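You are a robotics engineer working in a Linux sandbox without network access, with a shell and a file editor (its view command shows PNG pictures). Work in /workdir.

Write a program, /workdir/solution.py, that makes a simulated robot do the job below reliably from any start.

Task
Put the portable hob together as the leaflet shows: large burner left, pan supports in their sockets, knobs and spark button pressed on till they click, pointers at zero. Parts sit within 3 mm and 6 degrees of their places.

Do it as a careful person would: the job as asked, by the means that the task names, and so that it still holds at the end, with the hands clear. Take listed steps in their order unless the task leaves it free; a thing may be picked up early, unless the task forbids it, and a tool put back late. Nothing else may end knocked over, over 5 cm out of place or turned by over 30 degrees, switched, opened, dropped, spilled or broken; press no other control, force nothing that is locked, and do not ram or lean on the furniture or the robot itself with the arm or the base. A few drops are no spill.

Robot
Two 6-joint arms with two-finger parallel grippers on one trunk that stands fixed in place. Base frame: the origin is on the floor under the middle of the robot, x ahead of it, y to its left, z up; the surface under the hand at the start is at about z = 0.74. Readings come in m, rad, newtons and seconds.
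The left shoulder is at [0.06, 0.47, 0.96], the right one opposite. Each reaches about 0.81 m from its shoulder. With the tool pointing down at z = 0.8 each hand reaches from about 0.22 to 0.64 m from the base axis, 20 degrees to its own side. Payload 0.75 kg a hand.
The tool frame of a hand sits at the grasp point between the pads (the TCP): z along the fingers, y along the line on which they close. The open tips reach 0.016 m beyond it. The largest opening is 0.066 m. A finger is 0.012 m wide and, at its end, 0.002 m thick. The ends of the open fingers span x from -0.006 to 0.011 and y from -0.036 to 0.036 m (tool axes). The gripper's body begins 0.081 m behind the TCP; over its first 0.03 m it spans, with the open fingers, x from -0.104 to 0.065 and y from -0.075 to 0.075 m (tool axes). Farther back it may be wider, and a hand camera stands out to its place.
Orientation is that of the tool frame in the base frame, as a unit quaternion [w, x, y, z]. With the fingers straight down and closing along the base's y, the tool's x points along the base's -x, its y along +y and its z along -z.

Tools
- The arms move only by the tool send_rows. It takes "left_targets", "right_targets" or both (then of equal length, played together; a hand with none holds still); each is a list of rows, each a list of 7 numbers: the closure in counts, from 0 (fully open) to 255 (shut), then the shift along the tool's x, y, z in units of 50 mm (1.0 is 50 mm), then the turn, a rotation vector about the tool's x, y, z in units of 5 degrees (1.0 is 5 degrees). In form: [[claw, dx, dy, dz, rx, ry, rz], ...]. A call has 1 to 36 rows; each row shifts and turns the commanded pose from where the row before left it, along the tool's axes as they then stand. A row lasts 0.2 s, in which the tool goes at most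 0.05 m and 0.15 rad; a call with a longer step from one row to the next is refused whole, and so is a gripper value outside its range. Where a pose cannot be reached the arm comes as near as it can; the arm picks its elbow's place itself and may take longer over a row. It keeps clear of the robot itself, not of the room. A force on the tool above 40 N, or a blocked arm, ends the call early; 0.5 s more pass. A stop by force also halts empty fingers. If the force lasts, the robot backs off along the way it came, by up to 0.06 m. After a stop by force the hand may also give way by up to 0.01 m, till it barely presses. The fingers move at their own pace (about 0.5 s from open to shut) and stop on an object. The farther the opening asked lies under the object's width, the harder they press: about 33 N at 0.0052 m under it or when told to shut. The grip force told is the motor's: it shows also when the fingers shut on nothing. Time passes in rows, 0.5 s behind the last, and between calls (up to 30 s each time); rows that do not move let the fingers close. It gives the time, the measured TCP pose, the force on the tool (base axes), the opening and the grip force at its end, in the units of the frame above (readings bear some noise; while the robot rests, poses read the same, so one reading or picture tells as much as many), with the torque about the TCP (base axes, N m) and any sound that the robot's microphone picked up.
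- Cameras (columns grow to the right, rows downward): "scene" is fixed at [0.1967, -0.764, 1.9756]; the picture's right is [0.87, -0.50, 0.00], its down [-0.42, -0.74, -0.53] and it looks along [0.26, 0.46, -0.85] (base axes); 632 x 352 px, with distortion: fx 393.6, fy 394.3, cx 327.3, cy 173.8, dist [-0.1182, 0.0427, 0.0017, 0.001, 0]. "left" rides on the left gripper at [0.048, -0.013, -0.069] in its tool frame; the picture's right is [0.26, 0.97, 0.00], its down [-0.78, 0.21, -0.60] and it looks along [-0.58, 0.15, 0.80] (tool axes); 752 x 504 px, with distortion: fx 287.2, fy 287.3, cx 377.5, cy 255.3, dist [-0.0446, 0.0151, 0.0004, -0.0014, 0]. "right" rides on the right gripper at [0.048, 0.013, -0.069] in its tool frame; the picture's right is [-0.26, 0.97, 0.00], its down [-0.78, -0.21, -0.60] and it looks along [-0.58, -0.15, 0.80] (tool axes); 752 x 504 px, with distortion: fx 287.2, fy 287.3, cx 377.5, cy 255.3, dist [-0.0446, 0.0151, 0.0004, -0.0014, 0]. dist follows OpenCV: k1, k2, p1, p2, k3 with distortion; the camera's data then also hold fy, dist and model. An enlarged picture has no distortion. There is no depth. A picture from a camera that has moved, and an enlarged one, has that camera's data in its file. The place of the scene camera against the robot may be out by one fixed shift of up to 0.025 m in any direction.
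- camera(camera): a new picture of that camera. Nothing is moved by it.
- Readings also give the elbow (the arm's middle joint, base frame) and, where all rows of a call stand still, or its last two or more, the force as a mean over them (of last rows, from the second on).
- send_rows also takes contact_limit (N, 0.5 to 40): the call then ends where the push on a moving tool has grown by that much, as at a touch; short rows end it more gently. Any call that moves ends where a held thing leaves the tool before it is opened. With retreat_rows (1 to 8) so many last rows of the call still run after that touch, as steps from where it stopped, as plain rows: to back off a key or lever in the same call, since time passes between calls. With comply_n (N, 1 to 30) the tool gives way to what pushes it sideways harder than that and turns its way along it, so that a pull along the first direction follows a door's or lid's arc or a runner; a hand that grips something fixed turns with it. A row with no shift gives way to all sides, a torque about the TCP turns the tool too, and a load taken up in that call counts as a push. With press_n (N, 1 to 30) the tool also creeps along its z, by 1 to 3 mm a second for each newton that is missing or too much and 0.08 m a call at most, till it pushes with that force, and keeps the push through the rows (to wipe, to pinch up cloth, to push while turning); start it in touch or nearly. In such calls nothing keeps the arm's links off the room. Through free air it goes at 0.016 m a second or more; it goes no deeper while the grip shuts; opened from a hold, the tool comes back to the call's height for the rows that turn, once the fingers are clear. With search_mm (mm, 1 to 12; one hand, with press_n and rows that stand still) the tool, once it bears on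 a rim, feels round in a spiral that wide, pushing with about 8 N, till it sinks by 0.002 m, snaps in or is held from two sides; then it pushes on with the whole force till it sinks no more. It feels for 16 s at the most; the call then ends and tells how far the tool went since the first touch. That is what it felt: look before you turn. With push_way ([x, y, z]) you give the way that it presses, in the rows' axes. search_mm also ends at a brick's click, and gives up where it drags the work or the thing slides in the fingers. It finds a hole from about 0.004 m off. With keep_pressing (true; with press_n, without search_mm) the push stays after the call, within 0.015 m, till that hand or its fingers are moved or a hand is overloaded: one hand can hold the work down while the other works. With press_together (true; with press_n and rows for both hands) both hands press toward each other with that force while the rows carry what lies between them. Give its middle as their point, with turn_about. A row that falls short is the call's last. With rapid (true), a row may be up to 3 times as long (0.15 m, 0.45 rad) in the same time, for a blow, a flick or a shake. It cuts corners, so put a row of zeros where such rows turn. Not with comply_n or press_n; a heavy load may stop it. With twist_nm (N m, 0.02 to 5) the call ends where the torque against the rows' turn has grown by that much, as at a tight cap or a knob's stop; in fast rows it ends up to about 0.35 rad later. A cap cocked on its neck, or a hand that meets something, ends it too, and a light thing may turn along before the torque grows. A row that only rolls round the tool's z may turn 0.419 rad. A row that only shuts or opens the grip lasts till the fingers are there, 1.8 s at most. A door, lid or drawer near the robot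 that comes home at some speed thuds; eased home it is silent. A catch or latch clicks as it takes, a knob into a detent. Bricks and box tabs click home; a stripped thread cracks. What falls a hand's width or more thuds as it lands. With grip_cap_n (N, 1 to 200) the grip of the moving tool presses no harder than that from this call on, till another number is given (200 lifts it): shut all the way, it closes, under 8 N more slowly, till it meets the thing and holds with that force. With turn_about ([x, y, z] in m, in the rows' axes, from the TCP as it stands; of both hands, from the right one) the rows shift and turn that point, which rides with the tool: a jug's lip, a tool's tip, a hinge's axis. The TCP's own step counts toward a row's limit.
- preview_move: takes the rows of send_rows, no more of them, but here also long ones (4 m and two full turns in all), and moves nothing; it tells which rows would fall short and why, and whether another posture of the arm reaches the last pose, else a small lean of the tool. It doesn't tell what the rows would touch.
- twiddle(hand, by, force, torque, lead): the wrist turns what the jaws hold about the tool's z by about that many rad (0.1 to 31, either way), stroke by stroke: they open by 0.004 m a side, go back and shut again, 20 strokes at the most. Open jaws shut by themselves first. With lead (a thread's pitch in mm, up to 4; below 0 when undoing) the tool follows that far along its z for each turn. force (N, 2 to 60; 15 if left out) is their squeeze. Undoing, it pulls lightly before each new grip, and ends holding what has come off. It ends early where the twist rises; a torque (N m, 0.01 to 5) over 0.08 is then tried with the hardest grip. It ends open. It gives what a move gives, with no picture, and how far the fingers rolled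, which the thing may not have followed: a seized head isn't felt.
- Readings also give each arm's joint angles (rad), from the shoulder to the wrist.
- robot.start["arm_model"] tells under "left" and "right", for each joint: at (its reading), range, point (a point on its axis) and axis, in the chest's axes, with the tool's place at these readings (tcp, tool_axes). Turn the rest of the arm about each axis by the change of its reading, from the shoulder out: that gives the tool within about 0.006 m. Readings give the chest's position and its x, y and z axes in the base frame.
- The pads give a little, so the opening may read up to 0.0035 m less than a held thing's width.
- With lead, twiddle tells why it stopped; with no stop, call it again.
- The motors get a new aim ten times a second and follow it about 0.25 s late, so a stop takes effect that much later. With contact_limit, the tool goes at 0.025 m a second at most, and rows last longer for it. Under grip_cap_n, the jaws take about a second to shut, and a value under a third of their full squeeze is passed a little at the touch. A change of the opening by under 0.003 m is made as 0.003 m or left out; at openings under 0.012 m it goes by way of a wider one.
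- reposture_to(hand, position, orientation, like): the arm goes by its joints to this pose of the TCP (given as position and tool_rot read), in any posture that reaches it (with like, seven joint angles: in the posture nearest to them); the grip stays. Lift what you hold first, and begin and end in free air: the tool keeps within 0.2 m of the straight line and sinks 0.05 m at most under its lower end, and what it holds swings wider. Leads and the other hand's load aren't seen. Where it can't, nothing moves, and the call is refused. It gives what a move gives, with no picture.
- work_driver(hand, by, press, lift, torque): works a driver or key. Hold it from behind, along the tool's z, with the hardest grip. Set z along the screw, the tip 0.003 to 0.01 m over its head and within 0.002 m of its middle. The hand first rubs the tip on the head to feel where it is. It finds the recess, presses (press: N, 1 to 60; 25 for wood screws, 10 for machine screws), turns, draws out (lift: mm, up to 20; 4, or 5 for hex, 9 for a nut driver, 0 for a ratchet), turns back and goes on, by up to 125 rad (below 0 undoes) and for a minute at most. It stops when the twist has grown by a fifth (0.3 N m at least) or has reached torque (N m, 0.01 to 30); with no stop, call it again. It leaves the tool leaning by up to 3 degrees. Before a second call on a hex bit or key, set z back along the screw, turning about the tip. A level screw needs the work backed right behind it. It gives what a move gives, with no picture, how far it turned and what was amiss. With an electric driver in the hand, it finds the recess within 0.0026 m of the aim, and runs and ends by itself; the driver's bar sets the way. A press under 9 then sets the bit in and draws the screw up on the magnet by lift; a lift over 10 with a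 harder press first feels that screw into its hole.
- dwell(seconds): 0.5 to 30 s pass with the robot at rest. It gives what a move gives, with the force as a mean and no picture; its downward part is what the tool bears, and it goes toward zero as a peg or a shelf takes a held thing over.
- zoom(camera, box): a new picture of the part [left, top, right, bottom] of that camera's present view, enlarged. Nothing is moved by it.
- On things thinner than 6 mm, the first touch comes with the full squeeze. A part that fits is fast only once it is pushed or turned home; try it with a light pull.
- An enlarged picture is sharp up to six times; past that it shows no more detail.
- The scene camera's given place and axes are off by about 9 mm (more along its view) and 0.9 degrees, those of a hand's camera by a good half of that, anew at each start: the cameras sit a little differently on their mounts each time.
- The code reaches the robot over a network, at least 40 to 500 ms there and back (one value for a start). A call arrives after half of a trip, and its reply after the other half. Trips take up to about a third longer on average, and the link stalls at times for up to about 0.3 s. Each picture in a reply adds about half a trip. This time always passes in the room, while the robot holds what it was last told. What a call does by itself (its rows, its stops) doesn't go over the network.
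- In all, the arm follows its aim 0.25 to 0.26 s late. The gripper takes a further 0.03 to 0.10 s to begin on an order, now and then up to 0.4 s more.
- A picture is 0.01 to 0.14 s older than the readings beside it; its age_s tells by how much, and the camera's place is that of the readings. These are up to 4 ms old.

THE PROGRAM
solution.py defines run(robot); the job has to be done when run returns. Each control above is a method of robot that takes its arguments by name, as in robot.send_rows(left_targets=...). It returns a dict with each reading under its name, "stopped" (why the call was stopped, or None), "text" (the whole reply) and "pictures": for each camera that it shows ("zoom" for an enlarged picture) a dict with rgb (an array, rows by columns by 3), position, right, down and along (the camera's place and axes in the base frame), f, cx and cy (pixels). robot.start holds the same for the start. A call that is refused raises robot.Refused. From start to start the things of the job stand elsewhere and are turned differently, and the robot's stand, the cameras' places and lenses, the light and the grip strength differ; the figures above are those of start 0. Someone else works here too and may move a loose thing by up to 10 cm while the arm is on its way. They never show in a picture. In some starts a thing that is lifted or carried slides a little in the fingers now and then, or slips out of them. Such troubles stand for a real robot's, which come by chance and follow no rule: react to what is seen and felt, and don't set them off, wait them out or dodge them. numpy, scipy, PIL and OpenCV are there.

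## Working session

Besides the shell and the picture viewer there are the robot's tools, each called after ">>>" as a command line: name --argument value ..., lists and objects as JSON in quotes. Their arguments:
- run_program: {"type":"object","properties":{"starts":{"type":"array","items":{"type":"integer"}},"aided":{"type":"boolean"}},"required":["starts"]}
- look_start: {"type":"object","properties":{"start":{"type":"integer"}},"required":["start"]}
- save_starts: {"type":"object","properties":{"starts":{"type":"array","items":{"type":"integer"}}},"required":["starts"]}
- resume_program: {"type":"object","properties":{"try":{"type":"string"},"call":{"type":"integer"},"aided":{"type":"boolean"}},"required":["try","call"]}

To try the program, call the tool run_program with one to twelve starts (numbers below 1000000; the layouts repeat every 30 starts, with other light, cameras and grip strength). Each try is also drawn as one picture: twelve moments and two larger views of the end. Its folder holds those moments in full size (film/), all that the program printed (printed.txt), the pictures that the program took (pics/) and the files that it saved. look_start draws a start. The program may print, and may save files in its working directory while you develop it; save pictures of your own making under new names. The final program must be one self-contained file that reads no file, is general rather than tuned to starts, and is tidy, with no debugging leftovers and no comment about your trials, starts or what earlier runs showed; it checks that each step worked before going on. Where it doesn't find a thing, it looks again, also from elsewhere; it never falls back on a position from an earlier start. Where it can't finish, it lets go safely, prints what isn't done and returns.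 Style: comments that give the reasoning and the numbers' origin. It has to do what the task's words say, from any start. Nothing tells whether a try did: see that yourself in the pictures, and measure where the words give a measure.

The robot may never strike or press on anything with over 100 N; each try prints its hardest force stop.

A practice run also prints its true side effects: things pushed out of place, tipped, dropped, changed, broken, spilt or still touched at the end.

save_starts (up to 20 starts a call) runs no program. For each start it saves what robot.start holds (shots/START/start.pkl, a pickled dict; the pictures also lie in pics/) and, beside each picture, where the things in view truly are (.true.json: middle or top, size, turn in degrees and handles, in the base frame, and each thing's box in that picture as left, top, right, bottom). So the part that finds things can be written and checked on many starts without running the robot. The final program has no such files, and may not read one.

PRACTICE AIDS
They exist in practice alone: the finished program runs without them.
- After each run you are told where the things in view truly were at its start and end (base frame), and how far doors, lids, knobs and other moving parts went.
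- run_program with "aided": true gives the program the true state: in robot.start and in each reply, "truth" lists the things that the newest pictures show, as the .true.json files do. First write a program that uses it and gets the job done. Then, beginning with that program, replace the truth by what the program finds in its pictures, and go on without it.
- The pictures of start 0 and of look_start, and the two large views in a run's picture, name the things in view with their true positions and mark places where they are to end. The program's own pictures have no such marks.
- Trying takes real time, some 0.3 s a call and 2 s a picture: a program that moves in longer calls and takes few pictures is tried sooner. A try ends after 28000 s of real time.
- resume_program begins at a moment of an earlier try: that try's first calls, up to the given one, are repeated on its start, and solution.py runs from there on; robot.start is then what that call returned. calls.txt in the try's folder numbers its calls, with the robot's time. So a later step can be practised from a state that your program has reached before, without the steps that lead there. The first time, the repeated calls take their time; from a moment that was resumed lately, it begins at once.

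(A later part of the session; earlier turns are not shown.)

View /workdir/v/m.png

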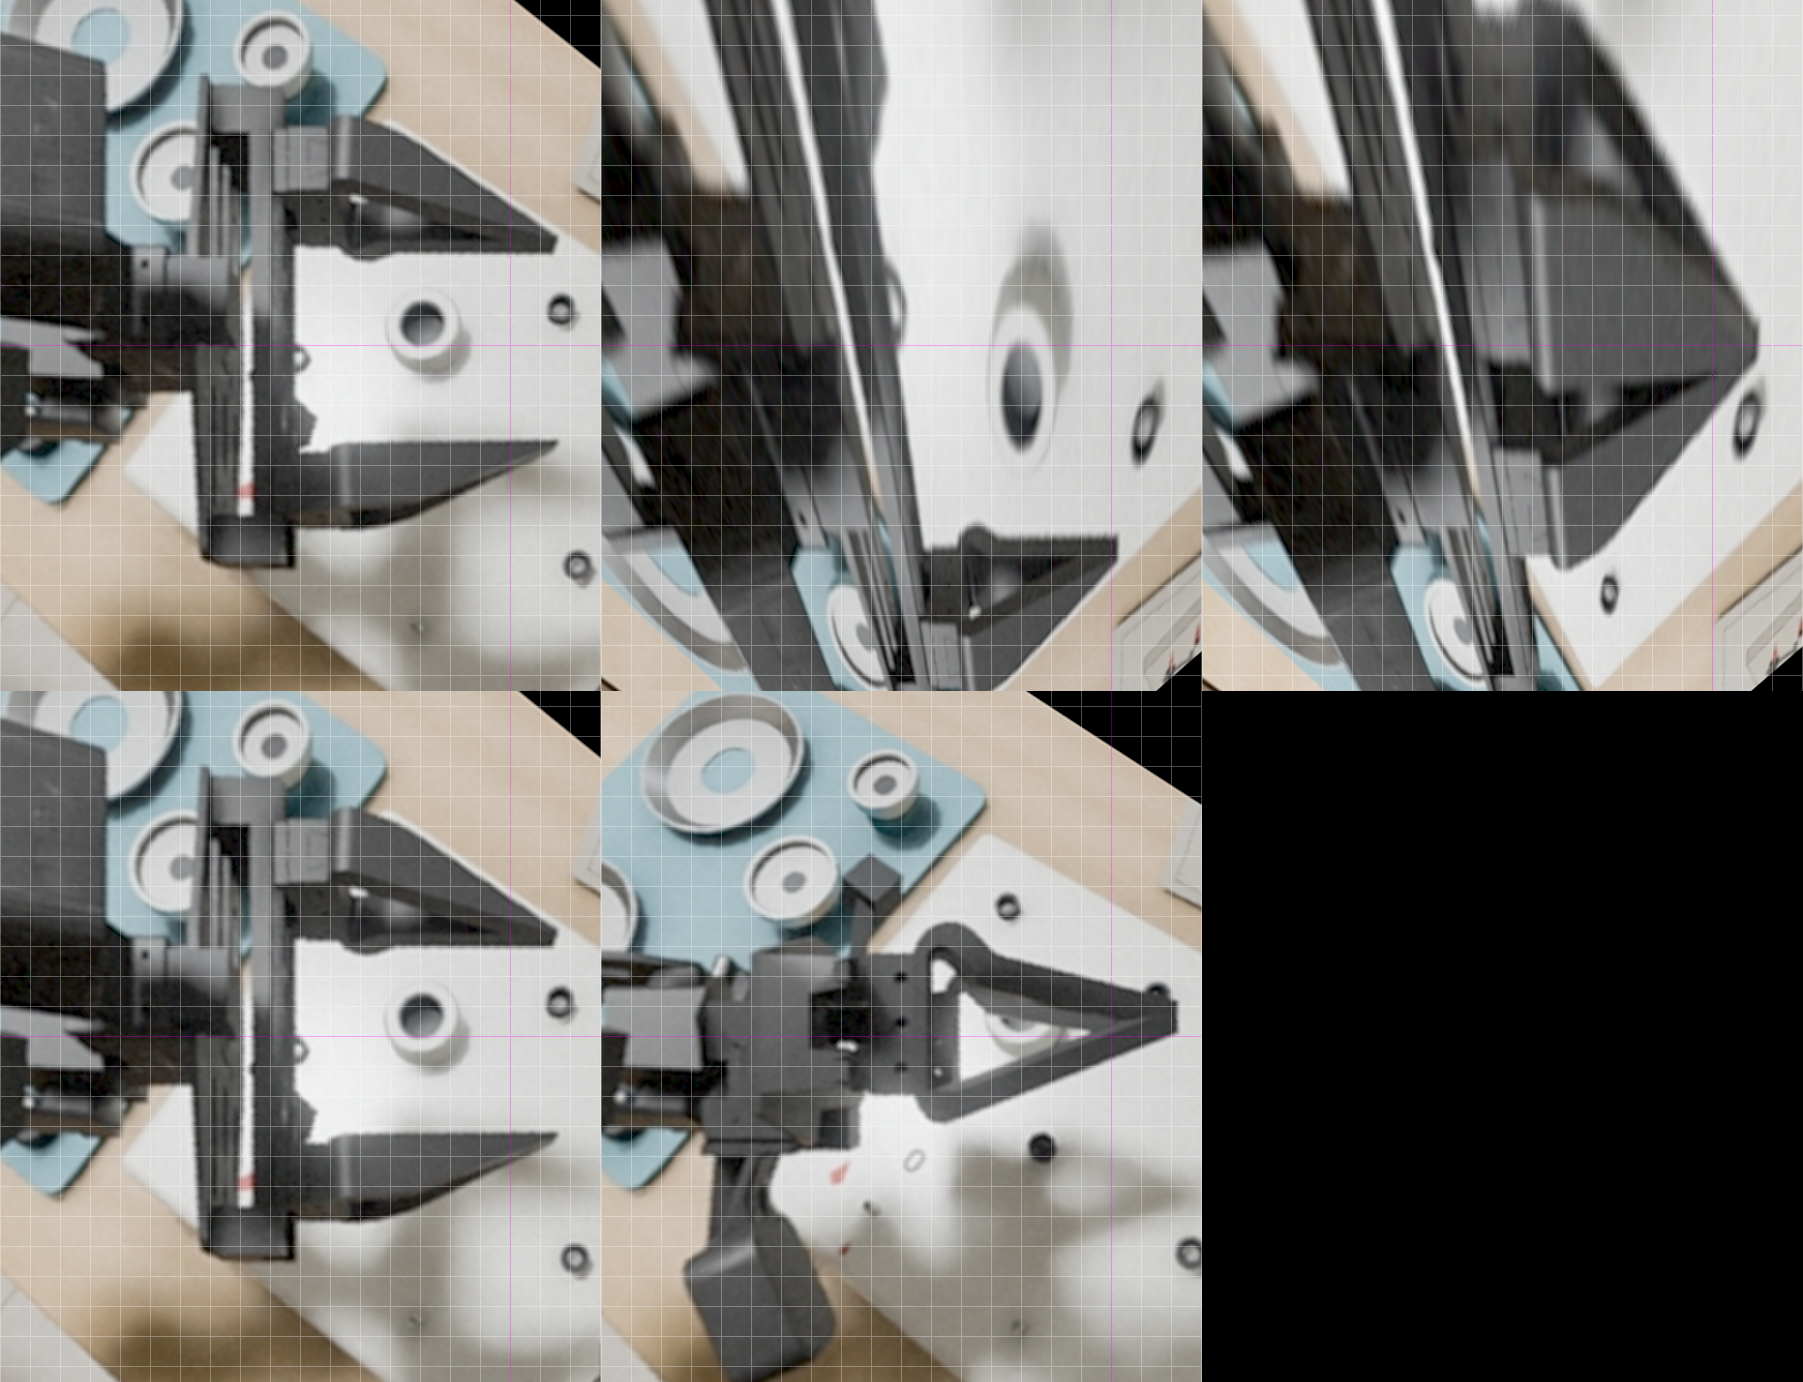

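```bash
cd /workdir && ls -la . dev runs start0/pics && cat dev/x0.py dev/kin.py dev/vis0.py
```

```text
.:
total 67272
drwxr-xr-x  8 agent agent     4096 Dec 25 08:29 .
drwxr-xr-x 22 root  root      4096 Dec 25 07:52 ..
-rw-r--r--  1 agent agent      841 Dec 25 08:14 a1.py
-rw-r--r--  1 agent agent      498 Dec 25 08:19 a2.py
-rw-r--r--  1 agent agent     1552 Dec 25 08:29 a3.py
-rw-r--r--  1 agent agent      771 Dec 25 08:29 a4.py
-rw-r--r--  1 agent agent     2966 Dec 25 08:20 ba.py
-rw-r--r--  1 agent agent     2856 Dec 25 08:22 ba2.py
-rw-r--r--  1 agent agent     1931 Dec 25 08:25 cal.py
-rw-r--r--  1 agent agent      476 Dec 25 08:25 cal0_left.pkl
-rw-r--r--  1 agent agent      476 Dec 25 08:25 cal0_right.pkl
drwxr-xr-x  2 agent agent     4096 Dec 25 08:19 dev
-rw-r--r--  1 agent agent      549 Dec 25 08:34 geo.py
-rw-r--r--  1 agent agent      717 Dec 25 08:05 mont.py
-rw-r--r--  1 agent agent      495 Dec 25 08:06 mounts.py
drwxr-xr-x  2 agent agent     4096 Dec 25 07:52 pics
drwxr-xr-x  9 agent agent     4096 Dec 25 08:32 runs
drwxr-xr-x 42 agent agent     4096 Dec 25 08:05 shots
-rw-r--r--  1 agent agent     4824 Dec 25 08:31 solution.py
drwxr-xr-x  3 agent agent     4096 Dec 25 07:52 start0
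-rw-r--r--  1 agent agent      962 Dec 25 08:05 tab.py
drwxr-xr-x  2 agent agent     4096 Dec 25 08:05 v
-rw-r--r--  1 agent agent 37786529 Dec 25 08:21 views.pkl
-rw-r--r--  1 agent agent 31001739 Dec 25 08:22 views2.pkl

dev:
total 24
drwxr-xr-x 2 agent agent 4096 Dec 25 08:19 .
drwxr-xr-x 8 agent agent 4096 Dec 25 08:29 ..
-rw-r--r-- 1 agent agent 1280 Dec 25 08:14 kin.py
-rw-r--r-- 1 agent agent 5458 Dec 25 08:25 vis0.py
-rw-r--r-- 1 agent agent 2435 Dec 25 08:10 x0.py

runs:
total 36
drwxr-xr-x 9 agent agent 4096 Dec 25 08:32 .
drwxr-xr-x 8 agent agent 4096 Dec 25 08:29 ..
drwxr-xr-x 3 agent agent 4096 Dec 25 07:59 002_start1
drwxr-xr-x 4 agent agent 4096 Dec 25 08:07 004_start13
drwxr-xr-x 4 agent agent 4096 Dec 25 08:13 005_start0
drwxr-xr-x 4 agent agent 4096 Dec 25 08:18 006_start0
drwxr-xr-x 4 agent agent 4096 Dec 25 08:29 007_start3
drwxr-xr-x 4 agent agent 4096 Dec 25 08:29 007_start7
drwxr-xr-x 4 agent agent 4096 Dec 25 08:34 008_start0

start0/pics:
total 1460
drwxr-xr-x 2 agent agent   4096 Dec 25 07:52 .
drwxr-xr-x 3 agent agent   4096 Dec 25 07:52 ..
-rw-r--r-- 1 agent agent    275 Jan  1  1970 000_left.json
-rw-r--r-- 1 agent agent 592280 Jan  1  1970 000_left.png
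-rw-r--r-- 1 agent agent    280 Jan  1  1970 000_right.json
-rw-r--r-- 1 agent agent 509518 Jan  1  1970 000_right.png
-rw-r--r-- 1 agent agent    275 Jan  1  1970 000_scene.json
-rw-r--r-- 1 agent agent 364794 Jan  1  1970 000_scene.png
import numpy as np, pickle
from scipy.spatial.transform import Rotation as Rot
np.set_printoptions(precision=4,suppress=True,linewidth=200)
def q2R(q): return Rot.from_quat([q[1],q[2],q[3],q[0]]).as_matrix()
def rv(v): return Rot.from_rotvec(v).as_matrix()
def lg(R): return Rot.from_matrix(R).as_rotvec()
DOWN=np.diag([-1.,1,-1])
def orient(az,tilt,roll):
    "tool z leans by tilt toward azimuth az; roll about tool z (0: camera on the near side)"
    return rv([0,0,np.radians(az)])@rv([0,-np.radians(tilt),0])@DOWN@rv([0,0,np.radians(roll)])
LOG=[]
class Arm:
    def __init__(s,robot,h):
        s.robot,s.h=robot,h; s.take(robot.start); s.cp,s.cR=s.p.copy(),s.R.copy(); s.claw=0
    def take(s,r):
        s.r=r; s.p=np.array(r[s.h+'_position']); s.R=q2R(r[s.h+'_tool_rot']); s.q=np.array(r[s.h+'_joint angles']); s.F=np.array(r[s.h+'_ft_force'])
    def go(s,p,R=None,v=0.03,w=0.12,hold=0,**kw):
        p=np.array(p,float); R=s.cR if R is None else R
        a=lg(s.cR.T@R); n=max(1,int(np.ceil(max(np.linalg.norm(p-s.cp)/v,np.linalg.norm(a)/w))))
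        rows=[];Rk=s.cR
        for k in range(n):
            rows.append([s.claw,*(Rk.T@(p-s.cp)/n/0.05),*(np.degrees(a/n)/5)]); Rk=Rk@rv(a/n)
        rows+=[[s.claw,0,0,0,0,0,0]]*hold
        rows=[[float(x) for x in r] for r in rows]
        for i in range(0,len(rows),36):
            r=s.robot.send_rows(**{s.h+'_targets':rows[i:i+36]},**kw)
        s.cp,s.cR=p,R; s.take(r)
        LOG.append(dict(kind='move',h=s.h,cp=s.cp,cR=s.cR,r={k:v for k,v in r.items() if k!='pictures'}))
        extra=[l for l in r['text'].split('\n') if not l.startswith(('left','right','chest','time'))or 'short' in l]
        print(s.h,'t',r['time_s'],'cmd',s.cp,'err mm',np.round((s.p-s.cp)*1e3,1),'deg',np.round(np.degrees(lg(s.R@s.cR.T)),1),'F',s.F,'q',s.q,r['stopped'] or '',extra or '')
        return r
    def pic(s,tag='',box=None,cam=None):
        cam=cam or s.h
        r=s.robot.camera(camera=cam) if box is None else s.robot.zoom(camera=cam,box=[int(b) for b in box])
        p=list(r['pictures'].values())[0]
        LOG.append(dict(kind='pic',h=s.h,cam=cam,tag=tag,box=box,pic=p,truth=r.get('truth'),r={k:v for k,v in s.r.items() if k!='pictures'}))
        return p
    def px(s,p,X):
        d=np.array(X)-p['position']; z=d@p['along']
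        return np.array([p['cx']+p['f']*(d@p['right'])/z,p['cy']+p['f']*(d@p['down'])/z])
def save(): pickle.dump(LOG,open('log.pkl','wb'))
import numpy as np
from scipy.spatial.transform import Rotation as Rot
def rv(v): return Rot.from_rotvec(v).as_matrix()
def lg(R): return Rot.from_matrix(R).as_rotvec()
def q2R(q): return Rot.from_quat([q[1],q[2],q[3],q[0]]).as_matrix()
J6=[0,1,3,4,5,6]
class Kin:
    def __init__(s,start,h):
        m=start['arm_model'][h]; c=np.array(start['chest position'])
        s.at=np.array(m['at'])[J6]; s.pt=np.array(m['point'])[J6]+[0,0,0.96]; s.ax=np.array(m['axis'])[J6]; s.ax/=np.linalg.norm(s.ax,axis=1)[:,None]
        s.lim=np.array(m['range'])[J6]; s.tcp=np.array(m['tcp'])+[0,0,0.96]; s.R0=Rot.from_matrix(np.array(m['tool_axes']).T).as_matrix()
    def fk(s,q):
        R=np.eye(3);t=np.zeros(3);A=[];P=[]
        for i in range(6):
            A.append(R@s.ax[i]);P.append(R@s.pt[i]+t)
            Ri=rv(s.ax[i]*(q[i]-s.at[i])); t=t+R@(s.pt[i]-Ri@s.pt[i]); R=R@Ri
        p=R@s.tcp+t; A=np.array(A);P=np.array(P)
        return p,R@s.R0,np.vstack([np.cross(A,p-P).T,A.T])
    def ik(s,p,R,q):
        q=np.array(q,float)
        for _ in range(50):
            pp,RR,J=s.fk(q); e=np.r_[p-pp,lg(R@RR.T)]
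            if np.abs(e).max()<1e-7: break
            dq=np.linalg.solve(J.T@J+1e-6*np.eye(6),J.T@e); q+=dq/max(1,np.abs(dq).max()/0.3)
        return q,np.abs(e).max()
import numpy as np, cv2, pickle, sys
sys.path.insert(0,'/workdir/dev')
from kin import *
from scipy.optimize import least_squares
from scipy import ndimage as ndi
np.set_printoptions(precision=2,suppress=True,linewidth=200)
class Cam:
    def __init__(s,p):
        s.rgb=p['rgb'];s.f=np.array([p['f'],p.get('fy',p['f'])]);s.c=np.array([p['cx'],p['cy']]);s.d=np.array(p.get('dist',np.zeros(5)),float)
        s.R=Rot.from_matrix(np.array([p['right'],p['down'],p['along']]).T).as_matrix();s.p=np.array(p['position'],float)
    def pc(s,X):
        x=X[...,0]/X[...,2];y=X[...,1]/X[...,2];r=np.minimum(x*x+y*y,4);k1,k2,p1,p2,_=s.d
        g=1+k1*r+k2*r*r
        return np.stack([x*g+2*p1*x*y+p2*(r+2*x*x),y*g+p1*(r+2*y*y)+2*p2*x*y],-1)*s.f+s.c
    def proj(s,X,R=None,p=None):
        R=s.R if R is None else R; p=s.p if p is None else p
        return s.pc((np.asarray(X)-p)@R)
    def rayc(s,u):
        K=np.array([[s.f[0],0,s.c[0]],[0,s.f[1],s.c[1]],[0,0,1]])
        x=cv2.undistortPointsIter(np.asarray(u,float).reshape(-1,1,2),K,s.d,None,None,(3,30,1e-9)).reshape(-1,2)
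        return np.c_[x,np.ones(len(x))]
    def onz(s,u,z):
        d=s.rayc(u)@s.R.T; return s.p+d*((z-s.p[2])/d[:,2])[:,None]
def hobblobs(rgb):
    f=rgb.astype(np.float32); g=f.mean(2)
    bg=cv2.morphologyEx(cv2.GaussianBlur(g,(0,0),1),cv2.MORPH_CLOSE,np.ones((61,61)))
    dark=(g<0.5*bg); red=(f[...,0]-f[...,1]>0.25*bg)&(f[...,0]>1.5*f[...,1])
    out=[]
    for kind,m in(('d',dark&~red),('r',red)):
        m=ndi.binary_fill_holes(m); n,lab,st,ce=cv2.connectedComponentsWithStats(m.astype(np.uint8))
        for i in range(1,n):
            x,y,w,h,a=st[i]
            if a<12 or a>5000 or x==0 or y==0 or x+w>=752 or y+h>=504: continue
            ring=cv2.dilate((lab==i).astype(np.uint8),np.ones((11,11)))&~cv2.dilate((lab==i).astype(np.uint8),np.ones((7,7)))
            c=np.median(f[ring>0],0)
            if c.min()>0.85*c.max() and c.mean()>90: out.append((kind,ce[i],a))
    return out
def circle(c,r,n=48):
    a=np.arange(n)*2*np.pi/n; e=np.c_[np.cos(a),np.sin(a),0*a]
    return np.array(c)+r*e, e
def polygon(V,per=5):
    V=np.array(V,float); X=[];N=[]
    area=np.sum(V[:,0]*np.roll(V[:,1],-1)-V[:,1]*np.roll(V[:,0],-1))
    for a,b in zip(V,np.roll(V,-1,0)):
        d=(b-a)/np.linalg.norm(b-a)*np.sign(area)
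        for t in np.linspace(0.2,0.8,per): X.append([*(a+t*(b-a)),0]); N.append([d[1],-d[0],0])
    return np.array(X),np.array(N)
def imnormals(cam,X,N,R,p,T=None):
    "image normal of a level curve with in-plane outward normal N"
    T=np.cross([0,0,1],N) if T is None else T
    u=cam.proj(X,R,p); t=cam.proj(X+1e-4*T,R,p)-u; o=cam.proj(X+1e-4*N,R,p)-u
    n=np.c_[t[:,1],-t[:,0]]; n/=np.linalg.norm(n,axis=1)[:,None]; n*=np.sign((n*o).sum(1))[:,None]
    return u,n
def search(img,u,n,reach,sign,sig=1.0):
    t=np.arange(-reach-3,reach+3.01,0.5); P=(u[:,None]+n[:,None]*t[None,:,None]).astype(np.float32)
    pr=cv2.remap(img,P[...,0],P[...,1],cv2.INTER_LINEAR,borderValue=np.nan)
    g=ndi.gaussian_filter1d(pr,sig*2,axis=1,order=1,mode='nearest')*2
    g=np.nan_to_num(g); g=np.where(np.asarray(sign).reshape(-1,1)==0,np.abs(g),g*np.asarray(sign).reshape(-1,1))
    k=np.argmax(g[:,6:-6],1)+6; i=np.arange(len(u)); a,b,c=g[i,k-1],g[i,k],g[i,k+1]
    off=t[k]+0.25*(a-c)/np.minimum(a-2*b+c,-1e-9)
    ok=(b>=a)&(b>=c)
    lo=np.nan_to_num(pr[i,k-5]);hi=np.nan_to_num(pr[i,k+5])
    return off,b*ok,lo,hi
def gn(res,x,blocks=None,it=6,eps=1e-6):
    "robust Gauss-Newton, numeric jacobian"
    x=np.array(x,float)
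    for _ in range(it):
        r=res(x); J=np.stack([(res(x+eps*e)-r)/eps for e in np.eye(len(x))],1)
        w=1/(1+(r/0.7)**2); x=x-np.linalg.solve(J.T@(J*w[:,None])+1e-3*np.eye(len(x)),J.T@(w*r))
    return x
def draw(rgb,pts,scale=1,col=(0,255,0)):
    im=cv2.resize(rgb,None,fx=scale,fy=scale,interpolation=cv2.INTER_CUBIC)
    for u in np.asarray(pts).reshape(-1,2):
        if np.all(np.abs(u)<5000): cv2.circle(im,tuple(np.round(((u+0.5)*scale-0.5)*16).astype(int)),12,col,-1,cv2.LINE_AA,4)
    return im
def truecam(e):
    "calibrated camera of a picture taken in start 0"
    h=e['cam'];st=pickle.load(open('/workdir/shots/0/start.pkl','rb'));K=Kin(st,h);x,Mp,MR=pickle.load(open(f'/workdir/cal0_{h}.pkl','rb'))
    c=Cam(e['pic']);c.c=c.c-0.5;q,_=K.ik(c.p-c.R@MR.T@Mp,c.R@MR.T,np.array(e['r'][h+'_joint angles'])[J6])
    p,R,J=K.fk(q);p,R,J=K.fk(q+x[:6]-x[12:18]*J[2]); c.p=p+R@(Mp+x[6:9])+x[18:21];c.R=R@rv(x[9:12])@MR
    return c
def rectify(c,o,ex,ey,xr,yr,s=8,step=5):
    gx,gy=np.meshgrid(np.arange(xr[0]*s,xr[1]*s+1)/s,np.arange(yr[1]*s,yr[0]*s-1,-1)/s)
    u=c.proj(np.array(o)+1e-3*(gx[...,None]*np.array(ex)+gy[...,None]*np.array(ey))).astype(np.float32)
    im=cv2.remap(c.rgb,u[...,0],u[...,1],cv2.INTER_CUBIC); im=(255*(im/255.)**0.6).astype(np.uint8); ov=im.copy()
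    for x in range(-200,200,step):
        if xr[0]<=x<=xr[1]: cv2.line(ov,(int((x-xr[0])*s),0),(int((x-xr[0])*s),9999),(255,0,255) if x==0 else (255,255,255),1); 
        if yr[0]<=x<=yr[1]: cv2.line(ov,(0,int((yr[1]-x)*s)),(9999,int((yr[1]-x)*s)),(255,0,255) if x==0 else (255,255,255),1)
    return cv2.addWeighted(im,0.7,ov,0.3,0)
def tile(ims,cols,out='/workdir/v/m.png'):
    h=max(i.shape[0] for i in ims);w=max(i.shape[1] for i in ims);M=np.zeros((h*((len(ims)+cols-1)//cols),w*cols,3),np.uint8)
    for k,i in enumerate(ims): M[k//cols*h:k//cols*h+i.shape[0],k%cols*w:k%cols*w+i.shape[1]]=i
    cv2.imwrite(out,M[...,::-1])
```

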